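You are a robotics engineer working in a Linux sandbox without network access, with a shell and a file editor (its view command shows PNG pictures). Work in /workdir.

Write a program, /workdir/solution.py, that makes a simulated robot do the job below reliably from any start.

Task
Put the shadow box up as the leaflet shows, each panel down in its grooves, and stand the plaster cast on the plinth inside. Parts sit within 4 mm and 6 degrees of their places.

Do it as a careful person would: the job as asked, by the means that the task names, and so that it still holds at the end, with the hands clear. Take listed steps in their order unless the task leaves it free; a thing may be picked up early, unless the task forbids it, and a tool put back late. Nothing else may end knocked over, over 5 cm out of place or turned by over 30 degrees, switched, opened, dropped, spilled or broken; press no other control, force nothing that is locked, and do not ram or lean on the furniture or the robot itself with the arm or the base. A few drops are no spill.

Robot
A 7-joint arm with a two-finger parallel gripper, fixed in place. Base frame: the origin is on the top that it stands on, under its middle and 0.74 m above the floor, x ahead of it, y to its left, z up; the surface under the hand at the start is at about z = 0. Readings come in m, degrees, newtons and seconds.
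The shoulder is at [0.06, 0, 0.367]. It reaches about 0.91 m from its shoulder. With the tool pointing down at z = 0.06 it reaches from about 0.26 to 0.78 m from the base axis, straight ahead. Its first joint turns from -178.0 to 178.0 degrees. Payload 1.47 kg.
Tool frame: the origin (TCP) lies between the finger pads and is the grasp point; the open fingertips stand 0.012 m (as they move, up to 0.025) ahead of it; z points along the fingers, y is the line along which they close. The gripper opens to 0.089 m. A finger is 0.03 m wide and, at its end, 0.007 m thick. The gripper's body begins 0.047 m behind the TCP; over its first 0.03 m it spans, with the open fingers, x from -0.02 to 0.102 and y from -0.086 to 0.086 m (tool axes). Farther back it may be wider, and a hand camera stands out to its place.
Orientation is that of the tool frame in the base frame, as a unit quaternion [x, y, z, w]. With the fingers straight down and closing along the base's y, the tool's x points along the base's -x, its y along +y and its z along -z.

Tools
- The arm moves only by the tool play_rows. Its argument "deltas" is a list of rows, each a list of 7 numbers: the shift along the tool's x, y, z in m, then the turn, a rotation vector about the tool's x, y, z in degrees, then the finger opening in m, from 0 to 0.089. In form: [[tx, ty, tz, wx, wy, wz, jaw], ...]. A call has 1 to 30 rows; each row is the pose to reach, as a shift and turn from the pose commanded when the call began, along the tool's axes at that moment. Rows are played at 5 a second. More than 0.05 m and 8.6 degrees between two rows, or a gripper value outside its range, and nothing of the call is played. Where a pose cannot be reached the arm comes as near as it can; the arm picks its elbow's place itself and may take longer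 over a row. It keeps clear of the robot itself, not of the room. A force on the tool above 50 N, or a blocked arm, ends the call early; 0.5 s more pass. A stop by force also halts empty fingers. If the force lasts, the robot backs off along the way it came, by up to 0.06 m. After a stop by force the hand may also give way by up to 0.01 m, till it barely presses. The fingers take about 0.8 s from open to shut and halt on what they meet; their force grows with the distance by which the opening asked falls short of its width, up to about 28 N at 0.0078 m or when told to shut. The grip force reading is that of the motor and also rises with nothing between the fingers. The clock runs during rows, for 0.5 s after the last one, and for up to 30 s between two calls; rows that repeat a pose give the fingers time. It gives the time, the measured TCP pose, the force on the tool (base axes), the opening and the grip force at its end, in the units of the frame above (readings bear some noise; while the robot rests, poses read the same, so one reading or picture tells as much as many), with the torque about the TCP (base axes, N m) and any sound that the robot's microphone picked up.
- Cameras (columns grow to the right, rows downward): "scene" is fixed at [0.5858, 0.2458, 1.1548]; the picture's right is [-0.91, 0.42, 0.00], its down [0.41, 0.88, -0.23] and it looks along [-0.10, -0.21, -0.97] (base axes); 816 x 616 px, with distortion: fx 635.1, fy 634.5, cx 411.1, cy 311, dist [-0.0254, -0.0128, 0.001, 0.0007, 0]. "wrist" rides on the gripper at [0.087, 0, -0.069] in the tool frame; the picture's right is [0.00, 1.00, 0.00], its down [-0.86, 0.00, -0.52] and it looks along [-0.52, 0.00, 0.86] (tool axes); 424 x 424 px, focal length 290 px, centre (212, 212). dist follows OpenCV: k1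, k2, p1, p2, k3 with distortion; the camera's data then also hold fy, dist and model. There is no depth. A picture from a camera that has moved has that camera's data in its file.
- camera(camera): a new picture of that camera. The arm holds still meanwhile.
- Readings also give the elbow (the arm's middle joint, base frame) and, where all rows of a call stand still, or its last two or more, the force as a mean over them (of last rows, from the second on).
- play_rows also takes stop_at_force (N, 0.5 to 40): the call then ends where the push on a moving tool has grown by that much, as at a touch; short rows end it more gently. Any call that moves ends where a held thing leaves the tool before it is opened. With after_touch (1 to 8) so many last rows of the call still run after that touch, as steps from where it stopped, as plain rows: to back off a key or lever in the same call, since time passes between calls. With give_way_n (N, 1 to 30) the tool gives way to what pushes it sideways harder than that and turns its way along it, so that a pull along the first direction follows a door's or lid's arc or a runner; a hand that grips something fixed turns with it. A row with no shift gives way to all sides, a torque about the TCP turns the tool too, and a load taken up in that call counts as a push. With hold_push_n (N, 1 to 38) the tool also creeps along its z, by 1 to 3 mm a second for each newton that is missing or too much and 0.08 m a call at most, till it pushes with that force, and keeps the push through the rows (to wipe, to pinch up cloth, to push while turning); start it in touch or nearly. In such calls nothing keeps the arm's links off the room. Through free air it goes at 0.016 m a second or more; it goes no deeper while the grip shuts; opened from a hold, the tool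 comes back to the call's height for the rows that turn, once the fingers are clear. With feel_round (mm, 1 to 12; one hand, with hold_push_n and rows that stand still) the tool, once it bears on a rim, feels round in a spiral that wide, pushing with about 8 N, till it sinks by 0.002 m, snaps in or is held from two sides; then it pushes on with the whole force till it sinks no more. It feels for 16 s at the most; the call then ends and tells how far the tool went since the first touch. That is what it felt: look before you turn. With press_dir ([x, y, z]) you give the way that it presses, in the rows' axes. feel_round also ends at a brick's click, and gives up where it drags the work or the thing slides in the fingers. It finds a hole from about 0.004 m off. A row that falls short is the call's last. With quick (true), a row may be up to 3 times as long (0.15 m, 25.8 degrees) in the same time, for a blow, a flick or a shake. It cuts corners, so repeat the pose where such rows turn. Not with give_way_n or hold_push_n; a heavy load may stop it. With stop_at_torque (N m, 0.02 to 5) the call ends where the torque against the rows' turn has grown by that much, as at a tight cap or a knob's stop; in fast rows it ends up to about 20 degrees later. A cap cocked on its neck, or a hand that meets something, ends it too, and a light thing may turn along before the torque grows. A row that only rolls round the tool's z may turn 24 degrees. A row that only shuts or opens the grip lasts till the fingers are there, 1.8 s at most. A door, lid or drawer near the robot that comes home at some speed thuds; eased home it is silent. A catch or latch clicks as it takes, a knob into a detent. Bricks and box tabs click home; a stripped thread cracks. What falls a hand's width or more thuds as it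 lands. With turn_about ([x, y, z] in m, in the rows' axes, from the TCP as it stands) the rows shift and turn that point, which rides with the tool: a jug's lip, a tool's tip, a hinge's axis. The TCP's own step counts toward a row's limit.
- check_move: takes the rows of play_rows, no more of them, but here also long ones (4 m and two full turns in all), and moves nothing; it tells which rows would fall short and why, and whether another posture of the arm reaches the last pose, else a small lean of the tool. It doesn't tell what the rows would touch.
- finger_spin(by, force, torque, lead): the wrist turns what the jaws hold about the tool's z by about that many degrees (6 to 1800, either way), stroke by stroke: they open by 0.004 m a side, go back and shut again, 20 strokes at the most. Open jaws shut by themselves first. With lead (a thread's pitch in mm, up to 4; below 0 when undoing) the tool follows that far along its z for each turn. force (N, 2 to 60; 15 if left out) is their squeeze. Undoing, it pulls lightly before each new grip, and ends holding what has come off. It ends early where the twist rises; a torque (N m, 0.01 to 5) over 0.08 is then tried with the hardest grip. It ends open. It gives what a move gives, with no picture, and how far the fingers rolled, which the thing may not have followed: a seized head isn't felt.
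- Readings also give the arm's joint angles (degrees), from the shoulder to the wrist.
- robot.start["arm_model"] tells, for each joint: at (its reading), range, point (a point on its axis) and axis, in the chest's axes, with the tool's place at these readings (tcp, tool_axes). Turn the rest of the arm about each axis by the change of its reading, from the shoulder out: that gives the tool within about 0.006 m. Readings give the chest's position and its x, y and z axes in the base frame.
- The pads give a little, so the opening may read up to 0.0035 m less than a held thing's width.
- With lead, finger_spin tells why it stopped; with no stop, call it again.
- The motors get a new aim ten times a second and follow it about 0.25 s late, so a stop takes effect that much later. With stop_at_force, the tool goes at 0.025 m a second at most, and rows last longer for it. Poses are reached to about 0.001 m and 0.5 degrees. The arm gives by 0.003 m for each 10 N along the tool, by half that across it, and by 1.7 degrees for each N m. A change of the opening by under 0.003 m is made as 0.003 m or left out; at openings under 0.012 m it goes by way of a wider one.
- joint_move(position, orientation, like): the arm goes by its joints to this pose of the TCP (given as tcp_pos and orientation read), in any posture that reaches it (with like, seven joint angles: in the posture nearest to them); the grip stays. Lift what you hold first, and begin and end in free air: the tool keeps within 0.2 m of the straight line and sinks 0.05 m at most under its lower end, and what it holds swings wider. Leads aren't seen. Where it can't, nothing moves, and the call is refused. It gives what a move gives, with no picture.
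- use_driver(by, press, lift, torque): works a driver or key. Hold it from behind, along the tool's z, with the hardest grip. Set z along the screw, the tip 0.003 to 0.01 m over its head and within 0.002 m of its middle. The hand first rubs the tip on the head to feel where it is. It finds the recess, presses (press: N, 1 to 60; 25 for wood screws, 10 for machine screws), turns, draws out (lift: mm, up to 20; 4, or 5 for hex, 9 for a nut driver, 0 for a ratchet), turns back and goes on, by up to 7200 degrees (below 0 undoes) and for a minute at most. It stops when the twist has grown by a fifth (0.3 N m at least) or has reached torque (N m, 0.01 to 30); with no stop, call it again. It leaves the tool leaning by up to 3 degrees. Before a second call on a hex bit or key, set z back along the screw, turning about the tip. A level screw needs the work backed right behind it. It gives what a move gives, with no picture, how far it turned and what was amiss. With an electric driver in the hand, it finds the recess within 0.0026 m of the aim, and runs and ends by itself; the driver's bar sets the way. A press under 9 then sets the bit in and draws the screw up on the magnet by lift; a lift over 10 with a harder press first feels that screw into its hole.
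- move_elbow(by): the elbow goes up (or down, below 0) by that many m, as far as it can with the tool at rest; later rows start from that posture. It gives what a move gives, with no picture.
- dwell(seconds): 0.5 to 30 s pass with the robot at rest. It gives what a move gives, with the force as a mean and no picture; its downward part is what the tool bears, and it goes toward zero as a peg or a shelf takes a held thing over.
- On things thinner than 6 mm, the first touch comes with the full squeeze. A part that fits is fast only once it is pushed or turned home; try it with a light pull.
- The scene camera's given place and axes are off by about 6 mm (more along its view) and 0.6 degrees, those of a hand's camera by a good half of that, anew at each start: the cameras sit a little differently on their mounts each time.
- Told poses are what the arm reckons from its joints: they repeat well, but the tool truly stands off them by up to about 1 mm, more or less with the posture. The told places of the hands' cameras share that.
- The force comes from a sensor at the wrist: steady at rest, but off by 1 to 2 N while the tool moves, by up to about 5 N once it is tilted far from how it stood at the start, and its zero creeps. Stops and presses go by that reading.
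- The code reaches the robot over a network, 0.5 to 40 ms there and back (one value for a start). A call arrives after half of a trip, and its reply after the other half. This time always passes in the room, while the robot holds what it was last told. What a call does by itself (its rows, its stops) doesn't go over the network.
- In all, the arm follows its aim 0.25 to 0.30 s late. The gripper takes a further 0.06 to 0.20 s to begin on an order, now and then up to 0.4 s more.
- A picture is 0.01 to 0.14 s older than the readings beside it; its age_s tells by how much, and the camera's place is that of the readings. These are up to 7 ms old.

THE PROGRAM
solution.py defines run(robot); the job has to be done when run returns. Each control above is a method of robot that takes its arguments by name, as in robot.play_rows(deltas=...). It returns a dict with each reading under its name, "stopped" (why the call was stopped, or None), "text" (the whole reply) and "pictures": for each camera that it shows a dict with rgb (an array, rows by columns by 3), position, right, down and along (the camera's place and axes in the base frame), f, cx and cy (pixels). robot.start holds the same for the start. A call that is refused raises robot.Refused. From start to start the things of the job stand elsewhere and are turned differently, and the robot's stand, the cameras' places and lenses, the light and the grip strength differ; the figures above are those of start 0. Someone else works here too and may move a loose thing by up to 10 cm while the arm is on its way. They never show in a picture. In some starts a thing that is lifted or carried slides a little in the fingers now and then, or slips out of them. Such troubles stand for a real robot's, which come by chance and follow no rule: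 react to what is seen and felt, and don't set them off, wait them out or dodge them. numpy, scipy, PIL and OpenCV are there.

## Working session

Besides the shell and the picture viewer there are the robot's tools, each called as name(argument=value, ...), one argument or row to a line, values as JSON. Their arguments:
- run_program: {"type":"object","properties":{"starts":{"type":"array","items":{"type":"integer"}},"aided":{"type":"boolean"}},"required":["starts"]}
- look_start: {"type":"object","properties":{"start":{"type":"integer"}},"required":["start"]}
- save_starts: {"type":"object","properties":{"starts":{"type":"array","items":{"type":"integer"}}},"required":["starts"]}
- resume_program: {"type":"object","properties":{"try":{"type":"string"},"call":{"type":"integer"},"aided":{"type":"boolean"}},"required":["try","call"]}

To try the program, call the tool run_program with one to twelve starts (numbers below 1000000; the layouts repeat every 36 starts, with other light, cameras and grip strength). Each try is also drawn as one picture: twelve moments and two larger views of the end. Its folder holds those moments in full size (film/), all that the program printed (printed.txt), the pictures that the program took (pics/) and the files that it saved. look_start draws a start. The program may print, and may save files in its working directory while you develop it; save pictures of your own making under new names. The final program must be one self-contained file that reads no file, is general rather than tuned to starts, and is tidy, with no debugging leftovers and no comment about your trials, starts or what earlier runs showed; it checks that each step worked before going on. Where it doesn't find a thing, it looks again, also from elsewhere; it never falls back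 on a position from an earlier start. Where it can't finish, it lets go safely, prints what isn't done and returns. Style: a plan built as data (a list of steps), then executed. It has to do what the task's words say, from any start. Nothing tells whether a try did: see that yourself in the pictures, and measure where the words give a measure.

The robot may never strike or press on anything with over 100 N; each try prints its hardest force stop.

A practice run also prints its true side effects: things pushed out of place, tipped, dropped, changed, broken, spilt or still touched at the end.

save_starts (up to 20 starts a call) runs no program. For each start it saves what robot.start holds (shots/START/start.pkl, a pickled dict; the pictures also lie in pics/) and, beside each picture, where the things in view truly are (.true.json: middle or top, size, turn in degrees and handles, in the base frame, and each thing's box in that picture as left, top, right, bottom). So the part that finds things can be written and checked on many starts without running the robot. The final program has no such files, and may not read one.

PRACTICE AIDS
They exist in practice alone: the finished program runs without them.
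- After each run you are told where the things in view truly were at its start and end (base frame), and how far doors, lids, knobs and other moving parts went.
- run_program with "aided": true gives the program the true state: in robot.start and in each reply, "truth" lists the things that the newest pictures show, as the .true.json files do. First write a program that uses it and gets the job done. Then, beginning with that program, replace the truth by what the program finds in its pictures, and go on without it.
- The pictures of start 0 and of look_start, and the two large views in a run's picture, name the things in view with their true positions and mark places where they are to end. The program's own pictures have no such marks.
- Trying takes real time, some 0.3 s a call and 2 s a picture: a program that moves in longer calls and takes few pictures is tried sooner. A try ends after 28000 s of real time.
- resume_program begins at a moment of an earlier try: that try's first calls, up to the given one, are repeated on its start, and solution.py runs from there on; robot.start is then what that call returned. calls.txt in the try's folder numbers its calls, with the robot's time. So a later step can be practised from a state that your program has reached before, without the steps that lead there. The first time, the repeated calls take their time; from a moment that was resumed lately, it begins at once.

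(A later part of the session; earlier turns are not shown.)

```bash
cd /workdir && cat src/30_views.py src/35_finder.py
```

```text
# ---------------------------------------------------------------- pictures and edge fitting

MOUNT = pose((0.0866, 0, -0.0694), [[0, -0.85599, -0.51699], [1, 0, 0], [0, -0.51699, 0.85599]])
GAMMA = 2.2


class View:
    """A picture of the wrist camera. mount_error is shared by all views and found by calibration."""

    def __init__(self, picture, opening, mount_error):
        axes = Rotation.from_matrix(np.c_[picture["right"], picture["down"], picture["along"]]).as_matrix()
        self.told = pose(picture["position"], axes)
        self.tool = self.told @ inv(MOUNT)
        self.mount_error = mount_error
        self.opening = opening
        self.focal = picture["f"]
        self.centre = np.array([picture["cx"], picture["cy"]]) - 0.5
        self.image = cv2.GaussianBlur(np.asarray(picture["rgb"], np.float32), (0, 0), 0.6)
        self.light = cv2.GaussianBlur((np.asarray(picture["rgb"], np.float32) / 255) ** GAMMA, (0, 0), 0.6)
        self.size = np.array(self.image.shape[1::-1])
        self.hand = hand_shape(opening)

    @property
    def camera(self):
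        return self.told @ self.mount_error

    def project(self, points):
        local = apply(inv(self.camera), points)
        return self.focal * local[..., :2] / np.maximum(local[..., 2:], 1e-4) + self.centre

    def in_frame(self, pixels, margin=3):
        return ((pixels > margin) & (pixels < self.size - 1 - margin)).all(-1)

    def hidden(self, points, solids, grow):
        eye = self.camera[:3, 3]
        hidden = np.zeros(len(points), bool)
        for shape, frame in solids:
            back = inv(frame)
            hidden |= shape.hides(apply(back, eye), apply(back, points), grow)
        return hidden


def sample(image, pixels, outside=0):
    pixels = pixels.astype(np.float32)
    return cv2.remap(image, pixels[..., 0], pixels[..., 1], cv2.INTER_LINEAR, borderValue=(outside,) * 4)


class Edges:
    """The edges of a shape that one view should show, and the picture's own edges across each of them."""

    STEP = 0.5

    def __init__(self, view, shape, frame, others, reach):
        self.view = view
        eye = apply(inv(frame), view.camera[:3, 3])
        local, tangents, ids = shape.edges(eye)
        points = apply(frame, local)
        pixels = view.project(points)
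        along = view.project(points + 0.1 * MM * tangents @ frame[:3, :3].T) - pixels
        keep = view.in_frame(pixels) & ~shape.hides(eye, local)
        keep &= np.linalg.norm(along, axis=1) > 0.01
        keep[keep] = self._lone(pixels[keep], unit(along[keep]), ids[keep])
        keep[keep] = ~view.hidden(points[keep], others, 1.0 * MM)
        keep[keep] = ~view.hidden(points[keep], [(finger_shape(view.opening), view.tool)], 0.0)
        self.points, self.pixels = points[keep], pixels[keep]
        along = unit(along[keep])
        self.normals = along[:, ::-1] * [1, -1]
        self.offsets = np.arange(-reach, reach + self.STEP / 2, self.STEP)
        if not keep.any():
            self.weights, self.strength, self.peaks = np.zeros(0), *np.zeros((2, 0, len(self.offsets)))
            return
        crowd = cKDTree(self.pixels).query_ball_point(self.pixels, 2.0, return_length=True)
        self.weights = 1.0 / crowd
        across = self.pixels[:, None] + self.offsets[:, None] * self.normals[:, None]
        light = np.mean([sample(view.light, np.clip(across + k * along[:, None], 0, view.size - 1)) for k in (-1, 0, 1)], 0)
        slope = np.linalg.norm(gaussian_filter1d(light, 1.2, axis=1, order=1, mode="nearest"), axis=2) / self.STEP
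        left, right = np.roll(slope, 1, 1), np.roll(slope, -1, 1)
        is_peak = (slope > left) & (slope >= right)
        is_peak[:, [0, -1]] = False
        contrast = slope * 255 / GAMMA * (light.mean(2) + 1e-3) ** (1 / GAMMA - 1)
        self.strength = np.where(is_peak & (contrast > 1.2), contrast ** 2 / (contrast ** 2 + 3.0 ** 2), 0)
        self.peaks = self.offsets + self.STEP * (left - right) / (2 * np.minimum(left - 2 * slope + right, -1e-9))

    @staticmethod
    def _lone(pixels, along, ids):
        """Edges that run close beside another blur into it and can't be measured."""
        lone = np.ones(len(pixels), bool)
        if len(pixels):
            i, j = cKDTree(pixels).query_pairs(4.5, output_type="ndarray").T
            gap = abs(((pixels[i] - pixels[j]) * along[i][:, ::-1] * [1, -1]).sum(1))
            close = (ids[i] != ids[j]) & (abs((along[i] * along[j]).sum(1)) > 0.9) & (gap > 0.7) & (gap < 2.8)
            lone[i[close]] = lone[j[close]] = False
        return lone

    def linearise(self, move, axes):
        """Where the edges lie across their lines after a move, and how that changes with the pose and the mount."""
        camera = self.view.camera
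        points = apply(move, self.points)
        seen = apply(inv(camera), points)
        offset = ((self.view.project(points) - self.pixels) * self.normals).sum(1)
        slope = np.c_[self.normals, -(self.normals * seen[:, :2]).sum(1) / seen[:, 2]] * self.view.focal / seen[:, 2:]
        in_axes = slope @ camera[:3, :3].T @ axes[:3, :3]
        return offset, np.c_[in_axes, np.cross(apply(inv(axes), points), in_axes), -slope, -np.cross(seen, slope)]

    def match(self, offset, width):
        """The picture's edge nearest to each of the shape's, and how much it counts."""
        merit = self.strength * np.exp(-0.5 * np.minimum((self.peaks - offset[:, None]) / width, 9) ** 2)
        rows, best = np.arange(len(merit)), merit.argmax(1)
        return np.where(merit[rows, best] > 0, self.peaks[rows, best], offset), merit[rows, best]

    def merit_table(self, width):
        kernel = np.exp(-0.5 * ((self.offsets[:, None] - self.offsets) / width) ** 2).astype(np.float32)
        table = (self.strength.astype(np.float32)[:, :, None] * kernel).max(1)
        table[:, [0, -1]] = 0
        return table * self.weights[:, None]


def finger_shape(opening):
    """What the fingers hide from the wrist camera, with a margin on all but the pads' faces."""
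    half, tip = opening / MM / 2, fingertip(opening) / MM
    fingers = Shape()
    for side in (1, -1):
        fingers.box((-18, 18), (side * (half - 1), side * (half + 10)), (tip - 45, tip + 2))
        fingers.box((-18, 18), (side * half, side * (half + 16)), (tip - 60, tip - 7))
        fingers.box((-18, 18), (side * half, side * (half + 30)), (tip - 70, tip - 40))
    return fingers


class Fit:
    """The outcome of a fit: the move that it asks, the first solid's new pose, and how much edge was sought and met."""

    def __init__(self, move, frame, sought, met):
        self.move, self.pose = twist(untwist(move)), twist(untwist(move @ frame))
        self.sought, self.share, self.score = sought, met / max(sought, 1e-9), met - 0.4 * sought


def find_edges(views, solids, move, others, reach):
    moved = [(shape, move @ frame) for shape, frame in solids]
    return [Edges(view, *solid, [*others, *moved[:i], *moved[i + 1:]], reach)
            for view in views for i, solid in enumerate(moved)]


def search(views, solids, leeway, others, axes):
    """The move within leeway with which most of the solids' edges meet edges of the pictures."""
    still = np.eye(4)
    slopes = np.concatenate([edges.linearise(still, axes)[1][:, :6] for edges in find_edges(views, solids, still, others, 1)])
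    if len(slopes) < 8:
        return still
    reach = float(np.clip(np.round(2.5 * np.percentile(np.linalg.norm(slopes * leeway, axis=1), 80)), 4, 40))
    found = find_edges(views, solids, still, others, reach)
    stride = slice(None, None, max(1, len(slopes) // 350))
    slopes = slopes[stride].astype(np.float32)
    random = np.random.default_rng(0)
    steps = random.normal(size=(5000, 6)) * leeway
    steps[0] = 0
    for width in np.geomspace(max(reach / 8, 1.0), 0.8, 5):
        table = np.concatenate([edges.merit_table(width) for edges in found])[stride]
        columns = np.rint((steps.astype(np.float32) @ slopes.T + reach) / Edges.STEP).astype(np.int32)
        merit = table[np.arange(len(table)), np.clip(columns, 0, table.shape[1] - 1)].sum(1)
        merit -= 0.005 * merit.max() * ((steps / leeway) ** 2).sum(1)
        best = steps[np.argsort(-merit)[:40]]
        jitter = np.linalg.inv(slopes.T @ slopes / len(slopes) * (2.5 / width) ** 2 + np.diag(9 / leeway ** 2))
        steps = np.r_[best, np.repeat(best, 40, 0) + random.normal(size=(1600, 6)) @ np.linalg.cholesky(jitter).T]
    return axes @ twist(best[0]) @ inv(axes)


def fit(views, solids, leeway, others=(), axes=None, mount_leeway=None, widths=(1.5, 0.9, 0.6), wide=True):
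    """Moves solids, (shape, pose) pairs, as one onto the edges in the views.

    leeway is given along axes (else the first solid's own); others are solids that may hide them."""
    axes = solids[0][1] if axes is None else axes
    move = search(views, solids, leeway, others, axes) if wide else np.eye(4)
    priors = leeway if mount_leeway is None else np.r_[leeway, mount_leeway]
    sought = met = 0.0
    for width in widths:
        found, since = find_edges(views, solids, move, others, max(4.0, round(3 * width))), inv(move)
        weights = np.concatenate([edges.weights for edges in found])
        if len(weights) < 8:
            break
        found = [edges for edges in found if len(edges.weights)]
        for _ in range(4):
            offsets, slopes = zip(*(edges.linearise(move @ since, axes) for edges in found))
            peaks, merits = zip(*(edges.match(offset, width) for edges, offset in zip(found, offsets)))
            misses, merit = np.concatenate(peaks) - np.concatenate(offsets), np.concatenate(merits)
            slopes = np.concatenate(slopes)[:, :len(priors)]
            weighted = slopes * (weights * merit / 0.7 ** 2)[:, None]
            so_far = np.r_[untwist(inv(axes) @ move @ axes), untwist(views[0].mount_error)][:len(priors)]
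            step = np.linalg.solve(weighted.T @ slopes + np.diag(priors ** -2.0), weighted.T @ misses - so_far / priors ** 2)
            move = axes @ twist(step) @ inv(axes) @ move
            if mount_leeway is not None:
                views[0].mount_error[:] = views[0].mount_error @ twist(step[6:])
        sought, met = weights.sum(), (weights * merit).sum()
    return Fit(move, solids[0][1], sought, met)


# ---------------------------------------------------------------- finding things

DIRECTIONS = 16


def tint(image):
    """Redness, blueness and lightness of each pixel."""
    red, green, blue = np.log(cv2.GaussianBlur(image, (0, 0), 0.7) + 6).transpose(2, 0, 1)
    return np.dstack([red - green, blue - green, (red + green + blue) / 3])


class Scan:
    """A view made ready for searching: its colours, its edges by direction and the depth of what is known."""

    def __init__(self, view, grey):
        self.view, self.tint = view, tint(view.image) - grey
        smooth = cv2.GaussianBlur(view.image, (0, 0), 0.7)
        slopes = np.stack([cv2.Sobel(smooth, cv2.CV_32F, *order, scale=1 / 8) for order in ((1, 0), (0, 1))])
        across, down = np.take_along_axis(slopes, (slopes ** 2).sum(0).argmax(2)[None, ..., None], 3)[..., 0]
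        steep, angle = (across ** 2 + down ** 2) ** 2, np.arctan2(down, across)
        self.contrast = [steep / (steep + 3.5 ** 4) * np.cos(angle - np.float32(2 * np.pi * k / DIRECTIONS)) ** 8
                         for k in range(DIRECTIONS // 2)]
        columns, rows = np.meshgrid(*(np.arange(1, size, 3) for size in view.size))
        self.rays = np.dstack([(np.dstack([columns, rows]) - view.centre) / view.focal, np.ones(rows.shape)])
        self.depth = np.full(rows.shape, np.inf, np.float32)
        self.cover(finger_shape(view.opening), view.tool, 2 * MM)
        self.cover(view.hand, view.tool, 0.0)

    def cover(self, shape, frame, grow=1.5 * MM):
        camera = inv(frame) @ self.view.camera
        depth = shape.entry(camera[:3, 3], self.rays.reshape(-1, 3) @ camera[:3, :3].T, grow)
        self.depth = np.minimum(self.depth, np.where(depth > 0, depth, np.inf).reshape(self.depth.shape))

    def prepare(self, kind):
        """Marks the edges that have the kind's colour on their inner side."""
        low, high = kind.colour.T.astype(np.float32)
        beyond = np.maximum(low - self.tint, self.tint - high) / np.float32([0.04, 0.04, 0.2])
        self.colour = np.clip(1 - beyond.max(2), 0, 1)
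        self.outlines = []
        for k in range(DIRECTIONS):
            way = np.array([np.cos(2 * np.pi * k / DIRECTIONS), np.sin(2 * np.pi * k / DIRECTIONS)])
            inner = [cv2.warpAffine(self.colour, np.c_[np.eye(2), way * reach], tuple(self.view.size)) for reach in (1, 3)]
            self.outlines.append(self.contrast[k % (DIRECTIONS // 2)] * np.maximum(*inner))

    def widen(self, metres, distance):
        """Lets edges count from about this far off."""
        radius = int(np.clip(round(metres * self.view.focal / distance), 1, 10))
        disc = cv2.getStructuringElement(cv2.MORPH_ELLIPSE, (2 * radius + 1,) * 2)
        self.maps = np.array([cv2.GaussianBlur(cv2.dilate(outline, disc), (0, 0), radius / 2) for outline in self.outlines])

    def pixels(self, points):
        """Row and column of points given in the camera's frame, and whether nothing known hides them."""
        pixels = self.view.focal * points[:, :2] / np.maximum(points[:, 2:], 0.01) + (self.view.centre + 0.5).astype(np.float32)
        columns, rows = np.clip(pixels, 0, self.view.size - 2).astype(np.int32).T
        inside = (columns > 0) & (rows > 0) & (columns < self.view.size[0] - 2) & (rows < self.view.size[1] - 2)
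        return rows, columns, inside & (points[:, 2] < self.depth[rows // 3, columns // 3])

    def coloured(self, points):
        """1 where points have the colour looked for, -1 where they haven't, 0 where they are hidden."""
        rows, columns, seen = self.pixels(apply(inv(self.view.camera), points))
        return seen * (2 * cv2.dilate(self.colour, np.ones((5, 5)))[rows, columns] - 1)

    def merit(self, kind, frames):
        """For each pose, the share of the kind's outline that is seen, less a part of that which is missing."""
        middles, runs, firsts, seconds = kind.creases
        seen = (inv(self.view.camera) @ frames).astype(np.float32)
        axes, places = seen[:, :3, :3], seen[:, :3, 3]
        eyes = -np.einsum("nji,nj->ni", axes, places)
        facing = eyes @ firsts.T > (middles * firsts).sum(1)
        which, piece = np.nonzero(facing != (eyes @ seconds.T > (middles * seconds).sum(1)))
        points, runs = ((axes.reshape(-1, 3) @ local.T).reshape(len(axes), 3, -1)[which, :, piece] for local in (middles, runs))
        points += places[which]
        outward = np.cross(points, runs)[:, :2] * np.where(facing[which, piece], 1, -1).astype(np.float32)[:, None]
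        lengths = np.hypot(*outward.T) / np.maximum(points[:, 2], 0.01) ** 2
        direction = np.rint(np.arctan2(outward[:, 1], outward[:, 0]) * (DIRECTIONS / 2 / np.pi)).astype(np.int32) % DIRECTIONS
        rows, columns, visible = self.pixels(points)
        gains = lengths * visible * (self.maps[direction, rows, columns] - 0.25)
        return np.bincount(which, gains, len(frames)) / (np.bincount(which, lengths, len(frames)) + 1e-9)


class Finder:
    """Searches a set of views for things, taking account of what the known ones hide."""

    def __init__(self, views, grey, solids):
        self.views, self.scans, self.solids = views, [Scan(view, grey) for view in views], []
        self.random = np.random.default_rng(0)
        for solid in solids:
            self.add(solid)

    def add(self, solid):
        self.solids.append(solid)
        for scan in self.scans:
            scan.cover(*solid)

    def merits(self, kind, frames, blur):
        total = np.zeros(len(frames))
        middles = frames[:, :3] @ np.r_[kind.middle, 1]
        for scan in self.scans:
            near = np.nonzero(scan.view.in_frame(scan.view.project(middles), -60))[0]
            if len(near):
                scan.widen(blur, np.median(np.linalg.norm(middles[near] - scan.view.camera[:3, 3], axis=1)))
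                for chunk in np.array_split(near, len(near) // 8000 + 1):
                    total[chunk] += np.maximum(scan.merit(kind, frames[chunk]), -0.1)
        return total

    def guesses(self, kind, rests, spots):
        """Poses at the spots where the thing's middle would have its colour."""
        found = []
        for lying, yaws in rests:
            places = np.c_[spots, np.full(len(spots), apply(lying, kind.middle)[2])]
            votes = np.array([scan.coloured(places) for scan in self.scans])
            places = spots[np.maximum(votes, 0).sum(0) + 0.4 * np.minimum(votes, 0).sum(0) > 0.3]
            for yaw in range(0, yaws, 9):
                frames = np.repeat([turn("z", yaw) @ lying], len(places), 0)
                frames[:, :2, 3] += places
                found.append(frames)
        return np.concatenate(found)

    def jitter(self, kind, frames, count, leeway):
        steps = self.random.normal(size=(len(frames) * count, 6)) * leeway
        steps[::count] = 0
        frames = np.repeat(frames, count, 0)
        middles = frames[:, :3] @ np.r_[kind.middle, 1]
        frames[:, :3, :3] = Rotation.from_rotvec(steps[:, 3:]).as_matrix() @ frames[:, :3, :3]
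        frames[:, :3, 3] = middles + steps[:, :3] - frames[:, :3, :3] @ kind.middle
        return frames

    def free(self, kind, frames):
        """Which poses keep the thing out of the table and out of the known things."""
        points = (frames[:, None, :3] @ np.c_[kind.core, np.ones(len(kind.core))][..., None])[..., 0]
        inside = points[..., 2] < -2 * MM
        for shape, frame in self.solids:
            inside |= shape.distance(apply(inv(frame), points.reshape(-1, 3))).reshape(inside.shape) < 1.5 * MM
        return inside.mean(1) < 0.2

    def locate(self, kind, rests, spots, slack=0.6):
        """The likeliest pose of a thing of this kind, and its merit; slack widens the heights and tilts tried."""
        for scan in self.scans:
            scan.prepare(kind)
        frames = self.guesses(kind, rests, spots)
        leeway = spread((4, 4, 1.5 * slack), (1.5 * slack, 1.5 * slack, 4))
        for blur, keep, count, scale in ((7, 800, 16, 1), (4, 100, 60, 0.7), (2.5, 30, 100, 0.4), (1.5, 12, 100, 0.2), (1.5, 4, 1, 0)):
            merits = self.merits(kind, frames, blur * MM)
            best = np.argsort(-merits)[:3000]
            best = best[self.free(kind, frames[best])]
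            if not len(best):
                return None, 0.0
            cells = np.rint(frames[best, :2] @ np.r_[kind.middle, 1] / 0.02).astype(int) @ [1000, 1]
            best = best[np.tril(cells[:, None] == cells, -1).sum(1) < keep // 4][:keep]
            frames = self.jitter(kind, frames[best], count, leeway * scale)
        return frames[0], merits[best[0]]


def spots_near(centre, radius):
    """A grid of places on the table, within the arm's reach."""
    ticks = np.arange(-radius, radius, 0.01)
    spots = np.stack(np.meshgrid(ticks, ticks), -1).reshape(-1, 2)
    spots = spots[np.hypot(*spots.T) < radius] + centre[:2]
    return spots[np.hypot(*spots.T) < 0.92]
```

```bash
cd /workdir && cat src/40_arm.py src/50_bench.py
```

```text
# ---------------------------------------------------------------- the arm

class Trouble(Exception):
    """A step didn't work out."""


class Refusal(Trouble):
    """The robot wouldn't make a move."""


class Kinematics:
    """Picks postures with the elbow up and the joints clear of their limits."""

    def __init__(self, start):
        model = start["arm_model"]
        chest = pose(start["chest position"], np.transpose(start["chest axes"]))
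        self.at = np.radians(model["at"])
        self.limits = np.radians(model["range"]) + np.radians([4, -4])
        self.points = apply(chest, model["point"])
        self.axes = unit(np.array(model["axis"]) @ chest[:3, :3].T)
        self.tool = chest @ pose(model["tcp"], Rotation.from_matrix(np.transpose(model["tool_axes"])).as_matrix())

    def forward(self, joints):
        """The tool's pose and its change with each joint."""
        rotation, offset, points, axes = np.eye(3), np.zeros(3), np.empty((7, 3)), np.empty((7, 3))
        for i, angle in enumerate(joints - self.at):
            points[i], axes[i] = rotation @ self.points[i] + offset, rotation @ self.axes[i]
            rotation = rotation @ cv2.Rodrigues(self.axes[i] * angle)[0]
            offset = points[i] - rotation @ self.points[i]
        frame = pose(offset, rotation) @ self.tool
        return frame, np.hstack([np.cross(axes, frame[:3, 3] - points), axes]).T

    def descend(self, target, joints):
        scale = np.array([1, 1, 1, 0.3, 0.3, 0.3])
        low, high = self.limits.T
        for _ in range(30):
            frame, slopes = self.forward(joints)
            miss = scale * np.append(target[:3, 3] - frame[:3, 3], cv2.Rodrigues(target[:3, :3] @ frame[:3, :3].T)[0])
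            if miss @ miss < (0.3 * MM) ** 2:
                return joints
            slopes = slopes * scale[:, None]
            for _ in range(2):
                step = slopes.T @ np.linalg.solve(slopes @ slopes.T + 3e-4 * np.eye(6), miss)
                slopes[:, (step < 0) & (joints <= low) | (step > 0) & (joints >= high)] = 0
            joints = np.clip(joints + step * min(1, 0.5 / (abs(step).max() + 1e-9)), low, high)
        return None

    @staticmethod
    def strain(joints):
        """Grows with a swung elbow, a stretched or folded arm and a wrist near its limits."""
        j = np.degrees(joints)
        return (abs(j[2]) / 60 + abs(j[4]) / 120 + 4 * (abs(j[4]) > 120) + max(0, 48 - j[3]) / 12 + max(0, j[3] - 163) / 5
                + max(0, -50 - j[1]) / 10 + max(0, abs(j[6]) - 150) / 15 + max(0, -75 - j[5]) / 10)

    def plan(self, *targets):
        """The strain and the first joint angles of the easiest posture that reaches all these poses in turn.

        Close to the base the wrist may have to be flipped, so that the hand hangs in under the forearm."""
        wrist = targets[0][:3, 3] - 0.25 * targets[0][:3, 2] - self.points[0]
        azimuth = heading(wrist)
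        roll = wrap(azimuth - heading(targets[0][:3, 1]) - 90)
        seeds = [(0, [azimuth, 10, 0, 115, 0, 55, np.clip(roll, -160, 160)])]
        seeds += [(0.8, [azimuth - swing, 10, swing, 115, 0, 55, roll if abs(roll) < 120 else 150 * np.sign(swing)])
                  for swing in (35, -35)]
        if min(np.hypot(*target[:2, 3]) for target in targets) < 0.32:
            seeds += [(6, [azimuth + 30 * side, -15, -30 * side, 140, 160 * side, -55, wrap(roll + 195 * side)]) for side in (1, -1)]
        best = np.inf, None
        for least, seed in seeds:
            postures = [np.radians(seed)]
            for target in targets:
                if best[0] > least and postures[-1] is not None:
                    postures.append(self.descend(target, postures[-1]))
            if len(postures) > 1 and postures[-1] is not None:
                best = min(best, (max(map(self.strain, postures[1:])), postures[1]), key=lambda way: way[0])
        return best

    def posture(self, *targets):
        joints = self.plan(*targets)[1]
        if joints is None:
            raise Trouble("a pose is out of reach")
        return np.degrees(joints)


class Arm:
    """Moves the robot and keeps its latest readings."""

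    def __init__(self, robot):
        self.robot = robot
        self.state = robot.start
        self.kinematics = Kinematics(robot.start)
        self.jaw = min(robot.start["opening"], 0.089)
        self.mount_error = np.eye(4)
        self.bias = np.zeros(3)
        self.aim = self.tool

    @property
    def tool(self):
        """The tool's pose, reckoned like the places of the camera."""
        return pose(self.state["tcp_pos"] + self.bias, Rotation.from_quat(self.state["orientation"]).as_matrix())

    @property
    def opening(self):
        return self.state["opening"]

    def look(self):
        view = View(self.robot.camera(camera="wrist")["pictures"]["wrist"], self.opening, self.mount_error)
        change = view.tool[:3, 3] - self.tool[:3, 3]
        self.bias, self.aim = self.bias + change, pose(change) @ self.aim
        return view

    def rest(self, seconds=0.5):
        """Waits, and gives the mean force meanwhile."""
        self.state = self.robot.dwell(seconds=seconds)
        return np.array(self.state.get("mean force", self.state["force"]))

    @property
    def flipped(self):
        return abs(self.state["joint angles"][4]) > 120

    def needs_flip(self, *targets):
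        return abs(self.kinematics.posture(*targets)[4]) > 120

    def swing(self, target, *later):
        """Goes to a pose by the joints, through free air, in a posture that also reaches the later poses."""
        joints = self.kinematics.posture(target, *later)
        try:
            self.state = self.robot.joint_move(position=(target[:3, 3] - self.bias).tolist(),
                                               orientation=Rotation.from_matrix(target[:3, :3]).as_quat().tolist(),
                                               like=joints.tolist())
        except self.robot.Refused as refusal:
            raise Refusal(f"a move was refused ({refusal})") from None
        self.aim = self.tool if self.state["stopped"] else target
        return self.state["stopped"]

    def play(self, steps, **options):
        """Plays rows and keeps track of the pose that is commanded after them."""
        self.state = self.robot.play_rows(deltas=[[*map(float, step[:3]), *np.degrees(step[3:]).tolist(), float(self.jaw)]
                                                  for step in steps], **options)
        stopped, last = self.state["stopped"], steps[-1]
        if not stopped:
            self.aim = twist(untwist(self.aim @ twist(last)))
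            if apart(self.aim, self.tool, 8, 4) > 1:
                stopped, self.aim = "the arm fell short", self.tool
        elif "on the row's line" in stopped:
            self.aim = self.aim @ twist(last * (apply(inv(self.aim), self.tool[:3, 3]) @ last[:3]) / (last[:3] @ last[:3]))
        else:
            self.aim = self.tool
        return stopped

    def glide(self, target, speed=0.15, **options):
        """Goes straight to a pose; gives the reason if it was stopped."""
        step = untwist(inv(self.aim) @ target)
        rows = int(max(np.linalg.norm(step[:3]) / min(speed / 5, 0.045), np.linalg.norm(step[3:]) / (7 * DEG))) + 1
        if rows > 30:
            return self.glide(self.aim @ twist(step / 2), speed, **options) or self.glide(target, speed, **options)
        return self.play(step * np.linspace(0, 1, rows + 1)[1:, None], **options)

    def line(self, target, *later):
        """Poses along the straight way to a pose, with the hand rolling the way that its last joint allows."""
        start, joints = self.aim, self.kinematics.posture(target, *later)
        allowed = heading(target[:3, 3]) - heading(start[:3, 3]) - joints[6] + self.state["joint angles"][6]
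        roll = allowed + wrap(heading(target[:3, 1]) - heading(start[:3, 1]) - allowed)
        tip = untwist(turn("z", -roll) @ target @ inv(start))[3:]
        way = target[:3, 3] - start[:3, 3]
        count = int(max(np.linalg.norm(way) / 0.025, np.hypot(roll, np.linalg.norm(tip) / DEG) / 7)) + 1
        return [upright(start[:3, 3] + s * way, s * roll) @ twist(np.r_[0, 0, 0, s * tip]) @ pose(axes=start[:3, :3])
                for s in np.linspace(0, 1, count + 1)]

    def follow(self, poses):
        """Goes through a row of poses; gives the reason if it was stopped."""
        rows, last = [], self.aim
        for target in poses:
            step = untwist(inv(last) @ target)
            count = int(max(np.linalg.norm(step[:3]) / 0.035, np.linalg.norm(step[3:]) / (7.5 * DEG))) + 1
            rows += [last @ twist(step * s) for s in np.linspace(0, 1, count + 1)[1:]]
            last = target
        for first in range(0, len(rows), 23):
            stopped = self.play([untwist(inv(self.aim) @ row) for row in rows[first:first + 23]])
            if stopped:
                return stopped
        return None

    def set_jaw(self, opening):
        self.jaw = float(np.clip(opening, 0, 0.089))
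        self.play(np.zeros((2, 6)))


# ---------------------------------------------------------------- what stands where

class Thing:
    """Something on the table. Its pose is None while it is missing; step is the step that it has fulfilled."""

    def __init__(self, kind, frame=None):
        self.kind, self.pose, self.step = kind, frame, None

    @property
    def solid(self):
        return self.kind.shape, self.pose

    @property
    def middle(self):
        return apply(self.pose, self.kind.middle)


def near(kind, frame, place, metres, degrees):
    """Whether a part at this pose sits at that place, in any of the turns that leave it the same."""
    if np.linalg.norm(apply(frame, kind.middle) - apply(place, kind.middle)) > metres:
        return False
    if len(kind.turns) == len(ROUND):
        return tilt(inv(place) @ frame) < degrees
    return any(np.linalg.norm(untwist(inv(place @ spin) @ frame)[3:]) < degrees * DEG for spin in kind.turns)


class Bench:
    """All that is known of the things on the table."""

    def __init__(self):
        self.floor, self.leaflet = Thing(FLOOR), Thing(LEAFLET)
        self.parts = [Thing(kind) for kind in KIT]
        self.fixtures = [Thing(STAND, np.eye(4))]
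        self.grey = None

    def others(self, *but):
        things = [*self.fixtures, self.leaflet, self.floor, *self.parts]
        return [thing for thing in things if thing.pose is not None and thing not in but]

    def solids(self, *but):
        return [thing.solid for thing in self.others(*but)]

    def obstacles(self, *but):
        return np.concatenate([apply(thing.pose, thing.kind.skin) for thing in self.others(*but)])

    def built(self):
        return [part for part in self.parts if part.step]

    def undone(self):
        return [step for step in PLAN if all(part.step is not step for part in self.parts)]

    def move_floor(self, frame):
        for part in self.built():
            part.pose = frame @ inv(self.floor.pose) @ part.pose
        self.floor.pose = frame

    def identify(self, thing, views, leeway):
        """Fits a thing to the views in each of the turns that look alike, and gives the best fit."""
        kind, ways = thing.kind, thing.kind.twins
        if kind in POSTS and tilt(thing.pose) > 40:
            ways = ways + [pose(2 * kind.middle) @ turn("x", 180) @ way for way in ways]
        if kind in PANELS and tilt(thing.pose) < 5:
            leeway = leeway * [1, 1, 0.05, 0.5, 0.1, 1]
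        axes = upright(thing.middle, heading(thing.pose[:3, 0]))
        return max((fit(views, [(kind.shape, thing.pose @ way)], leeway, self.solids(thing), axes) for way in ways),
                   key=lambda result: result.score)

    def find(self, finder, thing, spots, fallen=False):
        """Searches for a missing thing and notes its pose if it shows."""
        kind = thing.kind
        ways = kind.rests + kind.falls if fallen else kind.rests
        frame, merit = finder.locate(kind, ways, spots, 2.0 if fallen else 0.6)
        trace("find", kind.name, float(merit), frame)
        if merit < 0.35:
            return
        thing.pose = frame
        if kind in PANELS and not fallen:
            thing.pose = upright((*frame[:2, 3], kind.rests[0][0][2, 3]), heading(frame[:3, 0]))
        if kind is FLOOR:
            thing.pose = upright((*frame[:2, 3], FLOOR_TOP), heading(frame[:3, 0]))
            thing.pose = self.identify(thing, finder.views, spread((5, 5, 0.1), (0.02, 0.02, 2))).pose
        elif kind is not LEAFLET:
            result = self.identify(thing, finder.views, spread((3, 3, 3), (3, 2, 3)))
            trace("   fit", result, result.pose)
            thing.pose = result.pose if result.share > 0.35 else None
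        if thing.pose is not None:
            finder.add(thing.solid)

    def add_fixtures(self, finder, kind):
        """Notes the holders of the panels, or the rack of the posts, once those have been found in them."""
        fixtures = []
        standing = [part for part in self.parts if part.pose is not None]
        if kind is WHITE_PANEL:
            for panel in (part for part in standing if part.kind in PANELS):
                ground = upright(panel.middle * [1, 1, 0], heading(panel.pose[:3, 0]))
                fixtures += [Thing(HOLDER, ground @ shift(side * panel.kind.skin[:, 0].max())) for side in (-0.6, 0.6)]
        feet = np.array([part.middle * [1, 1, 0] for part in standing if part.kind in POSTS])
        if kind is CORNER_POST and len(feet) == 4:
            fixtures.append(Thing(RACK, upright(feet.mean(0), heading(np.linalg.svd(feet - feet.mean(0))[2][0]))))
        for fixture in fixtures:
            self.fixtures.append(fixture)
            finder.add(fixture.solid)

    def take_stock(self, views):
        """Finds the parts as they are laid out."""
        finder = Finder(views, self.grey, self.solids())
        self.find(finder, self.leaflet, spots_near(self.floor.middle, 0.65))
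        for part in self.parts:
            self.find(finder, part, spots_near(self.floor.middle, 0.62))
            self.add_fixtures(finder, part.kind)

    def review(self, views, spots):
        """Checks the parts that may have moved against new views, and searches these spots for all that are missing."""
        for part in self.parts:
            if part.pose is not None and not (part.step and part.kind in (*POSTS, *PANELS)):
                result = fit(views, [part.solid], spread((2, 2, 1), (0.5, 0.5, 1)), self.solids(part))
                trace("review", part.kind.name, result, inv(part.pose) @ result.pose)
                if result.sought > 40 and result.share < 0.35:
                    part.pose = part.step = None
        finder = Finder(views, self.grey, self.solids())
        for part in self.parts:
            if part.pose is None:
                self.find(finder, part, spots, fallen=True)
                self.judge(part)

    def judge(self, part):
        """Notes which step a part fulfils as it stands, if any."""
        part.step = None
        if part.pose is not None:
            part.step = next((step for step in self.undone() if step.kind is part.kind
                              and near(part.kind, part.pose, self.floor.pose @ step.place, 4 * MM, 6)), None)
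```

```bash
cd /workdir && sed -n 1,250p src/60_job.py
```

```text
# ---------------------------------------------------------------- choosing grips and ways

CLEAR_HEIGHT = 0.23
SWEEP = -54, 80


def approach(tool, distance):
    """The pose from which the hand comes to this one: from above, and the last of the way along the fingers."""
    along = min(distance, 0.04)
    return shift(z=distance - along) @ tool @ shift(z=-along)


def squared(part):
    """The part's pose as the jaws will take it: a round part's y is level, and so is one that is a little off."""
    x, y, z = part.pose[:3, :3].T
    if part.kind in PANELS:
        return part.pose
    if part.kind in (PLINTH, CAST):
        y = unit(np.cross(UP, z)) if tilt(part.pose) > 20 else unit(np.cross(z, [1, 0, 0]))
        return pose(part.pose[:3, 3], np.c_[np.cross(y, z), y, z])
    return part.pose


def level(tool, middle):
    """Turns a grip about the part's middle till the jaws close level, if they nearly do."""
    roll = np.degrees(np.arcsin(tool[2, 1]))
    if abs(roll) > 20:
        return tool
    axis = unit(np.cross(tool[:3, 1], UP))
    return pose(middle) @ twist(np.r_[0, 0, 0, -roll * DEG * axis]) @ pose(-middle) @ tool


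def room(solids, obstacles):
    """How far the obstacle points keep from the solids, up to 3 cm."""
    least = 0.03
    for shape, frame in solids:
        low, high = shape.bounds()
        points = apply(inv(frame), obstacles)
        least = shape.distance(points[((points > low - least) & (points < high + least)).all(1)]).min(initial=least)
    return least


class Grip:
    """A way to take a part: the tool's pose on it, the part's width there and the opening to come in with."""

    def __init__(self, part, on_part, width, gap):
        self.part, self.on_part, self.width, self.opening = part, on_part, width, min(width + 2 * gap, 0.089)

    def tool(self):
        tool = squared(self.part) @ self.on_part
        return tool if self.part.kind in PANELS else level(tool, self.part.middle)


class Planner:
    def __init__(self, arm, bench):
        self.arm, self.bench = arm, bench
        self.failed = []

    def awkwardness(self, tool, opening, obstacles, rise=0.1):
        """The cost of bringing the tool to this pose; infinite if it can't be done."""
        hand = hand_shape(opening)
        corners = np.array([corner for box in hand.boxes for corner in itertools.product(*box.T)])
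        if apply(tool, corners)[:, 2].min() < 0.5 * MM:
            return np.inf
        obstacles = obstacles[np.linalg.norm(obstacles[:, :2] - tool[:2, 3], axis=1) < 0.3]
        least = room([(hand, approach(tool, back)) for back in (0, 0.015, 0.03, 0.05, 0.075, 0.1)], obstacles)
        if least < 0.5 * MM:
            return np.inf
        return self.arm.kinematics.plan(approach(tool, rise), tool)[0] + 3 * max(0, 1 - least / 0.012) ** 2

    def rate(self, part, on_part, width, obstacles):
        """The cost of taking a part like this, with the fingers coming in closer to it where there is little room."""
        for gap in (part.kind.gap, 2.5 * MM):
            grip = Grip(part, on_part, width, gap)
            tool = grip.tool()
            cost = self.awkwardness(tool, grip.opening, obstacles) + (gap < part.kind.gap)
            if np.isfinite(cost):
                break
        return cost + 3 * sum(apart(other, tool, 15, 25) < 1 for other in self.failed), grip

    def goal(self, step, part, in_hand, opening, known=None):
        """The cheapest of the turns in which the part may go to its place; a post may be parked there turned wrongly."""
        obstacles, known = self.bench.obstacles(part), {} if known is None else known
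        ways = [(0, spin) for spin in step.kind.turns] + [(8, spin) for spin in step.kind.twins[1:] if step.kind in POSTS]
        least, best = np.inf, step.place
        for cost, spin in ways:
            if cost < least - 0.2:
                tool = self.bench.floor.pose @ step.place @ spin @ inv(in_hand)
                key = opening, *np.round(tool, 4).flat
                if key not in known:
                    known[key] = self.awkwardness(tool, opening, obstacles, max(0.1, step.kind.entry + 0.035))
                if cost + known[key] < least:
                    least, best = cost + known[key], step.place @ spin
        return least, best

    def choose(self, step):
        """The easiest part and grip for a step."""
        parts = [part for part in self.bench.parts if part.kind is step.kind and not part.step and part.pose is not None]
        in_the_way = [part for part in parts
                      if np.linalg.norm(part.middle - apply(self.bench.floor.pose @ step.place, part.kind.middle)) < 0.02]
        least, best = np.inf, None
        for part in in_the_way or parts:
            obstacles, known = self.bench.obstacles(part), {}
            for on_part, width, cost in sorted(step.kind.grips, key=lambda way: way[2]):
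                if cost < least - 0.2:
                    extra, grip = self.rate(part, on_part, width, obstacles)
                    cost += extra
                if cost < least - 0.2:
                    cost += self.goal(step, part, inv(on_part), grip.opening, known)[0]
                if cost < least - 0.2:
                    least, best = cost, grip
        if best is None:
            raise Trouble(f"there is no way to take the {step.kind.name}")
        trace("choose", float(least), best.on_part, best.opening)
        return best

    def route(self, poses, held, in_hand):
        """Raises the poses of a straight way for the held part as far as the things in between ask."""
        target = poses[-1].copy()
        obstacles, hand = self.bench.obstacles(held), hand_shape(self.arm.opening)
        heights = []
        for tool in poses:
            tool[2, 3] = min(poses[0][2, 3], target[2, 3]) if tool is not poses[0] else tool[2, 3]
            nearby = obstacles[np.linalg.norm(obstacles[:, :2] - tool[:2, 3], axis=1) < 0.3]
            tool[2, 3] += max(0, 0.03 - apply(tool @ in_hand, held.kind.skin)[:, 2].min())
            while room([(hand, tool), (held.kind.shape, tool @ in_hand)], nearby) < 0.014 and tool[2, 3] < 0.5:
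                tool[2, 3] += 0.01
            heights.append(tool[2, 3])
        heights = maximum_filter1d(heights, 3)
        heights[-1] = max(heights[-1], target[2, 3])
        for tool, height in zip(poses, np.minimum(np.maximum.accumulate(heights), np.maximum.accumulate(heights[::-1])[::-1])):
            tool[2, 3] = height
        return poses + [target]


# ---------------------------------------------------------------- the job

class Job:
    def __init__(self, robot):
        self.arm, self.bench = Arm(robot), Bench()
        self.planner = Planner(self.arm, self.bench)
        self.grip = self.in_hand = self.origin = None

    @property
    def held(self):
        return self.grip and self.grip.part

    # ---- moving

    def check_hold(self):
        lost = "left the tool" in (self.arm.state["stopped"] or "")
        if self.held and (lost or self.arm.opening < self.grip.width - max(2.5 * MM, 0.2 * self.grip.width)):
            trace("LOST", self.arm.state["text"])
            name, self.held.pose, self.grip = self.held.kind.name, None, None
            raise Trouble(f"the {name} slipped out of the fingers")

    def went(self, stopped):
        self.check_hold()
        if stopped:
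            raise Trouble(f"the arm was stopped: {stopped}")

    def move(self, target, speed=0.2):
        self.went(self.arm.glide(target, speed))

    def touch(self, target, force, speed=0.025):
        """Goes towards a pose till something is met; tells whether it was."""
        stopped = self.arm.glide(target, speed, stop_at_force=force)
        self.check_hold()
        return bool(stopped)

    def aloft(self, tool):
        """The pose over this one from which the arm may swing, drawn in or out as its reach demands."""
        lowest = apply(tool @ self.in_hand, self.held.kind.skin)[:, 2].min() if self.held else np.inf
        rise = max(0, CLEAR_HEIGHT - min(lowest, tool[2, 3] - 0.04)) * UP
        outward = unit(tool[:3, 3] * [1, 1, 0])
        _, pull = min((self.arm.kinematics.plan(pose(rise + pull * outward) @ tool, tool)[0] + 25 * abs(pull), abs(pull), pull)
                      for pull in (0, -0.03, 0.03, -0.06, 0.06, -0.09, 0.1))[1:]
        return pose(rise + pull * outward) @ tool

    def flip(self, *targets):
        """Flips the wrist over, or back, at a place where there is room for that."""
        arm, here = self.arm, self.arm.aim
        outward = unit(targets[0][:3, 3] * [1, 1, 0])
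        for radius, height in ((0.36, 0.41), (0.42, 0.38), (0.32, 0.44), (0.48, 0.42)):
            hub = pose(radius * outward + height * UP, targets[0][:3, :3])
            if arm.flipped:
                self.move(pose(radius * unit(here[:3, 3] * [1, 1, 0]) + height * UP, here[:3, :3]))
            else:
                self.went(arm.swing(hub))
            try:
                return self.went(arm.swing(arm.aim, *([] if arm.flipped else targets)))
            except Refusal:
                trace("NOFLIP")
        raise Trouble("the wrist can't be flipped")

    def travel(self, target, *later):
        """Up, across by the joints and down to a pose, in a posture that also reaches the later poses."""
        start, end = self.aloft(self.arm.aim), self.aloft(target)
        if start[2, 3] > self.arm.aim[2, 3] + 0.01:
            self.move(start)
        if self.arm.flipped != self.arm.needs_flip(end, target, *later):
            self.flip(end, target, *later)
        self.went(self.arm.swing(end, target, *later))
        if not np.allclose(end, target):
            self.move(target)

    def carry(self, target, *later):
        """Takes the held part to a pose by the straight way, or else by the joints."""
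        if self.arm.flipped == self.arm.needs_flip(target, *later):
            stopped = self.arm.follow(self.planner.route(self.arm.line(target, *later), self.held, self.in_hand))
            self.check_hold()
            if not stopped:
                return
            trace("SHORT", self.arm.state["text"])
        self.travel(target, *later)

    # ---- looking

    def look(self):
        view = self.arm.look()
        if self.held:
            self.held.pose = view.tool @ self.in_hand
        return view

    def look_round(self, azimuths, radius, height):
        """Views straight down from an arc about the robot."""
        self.arm.jaw = 0.089
        here = heading(self.arm.tool[:3, 3])
        self.move(self.aloft(shift(z=0.04) @ self.arm.aim))
        views = []
        for azimuth in sorted(azimuths, reverse=here > np.mean(azimuths)):
            self.travel(turn("z", azimuth) @ hand_pose((radius, 0, height), 0, 35))
            views.append(self.look())
        return views

    def survey(self):
        """Finds the floor, learns from it how the camera truly sits, and then finds the rest."""
        bench, views = self.bench, []
        for azimuths, radius, height in (((-25, 0, 25), 0.42, 0.54), ((-50, -15, 15, 50), 0.38, 0.48)):
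            views += self.look_round(azimuths, radius, height)
            bench.grey = np.median(np.concatenate([tint(view.image)[:280:4, ::4].reshape(-1, 3) for view in views]), 0)
            bench.find(Finder(views, bench.grey, bench.solids()), bench.floor, spots_near(np.zeros(2), 0.8))
            if bench.floor.pose is not None:
                break
        else:
            raise Trouble("the stage floor isn't to be seen")
        place, close = bench.floor.middle, []
        for yaw, lean, height in ((130, 0, 0.27), (45, 15, 0.25), (-45, 15, 0.25), (-130, 0, 0.27)):
            self.went(self.arm.swing(hand_pose((*place[:2], height), heading(place) + yaw, lean)))
            close.append(self.look())
```

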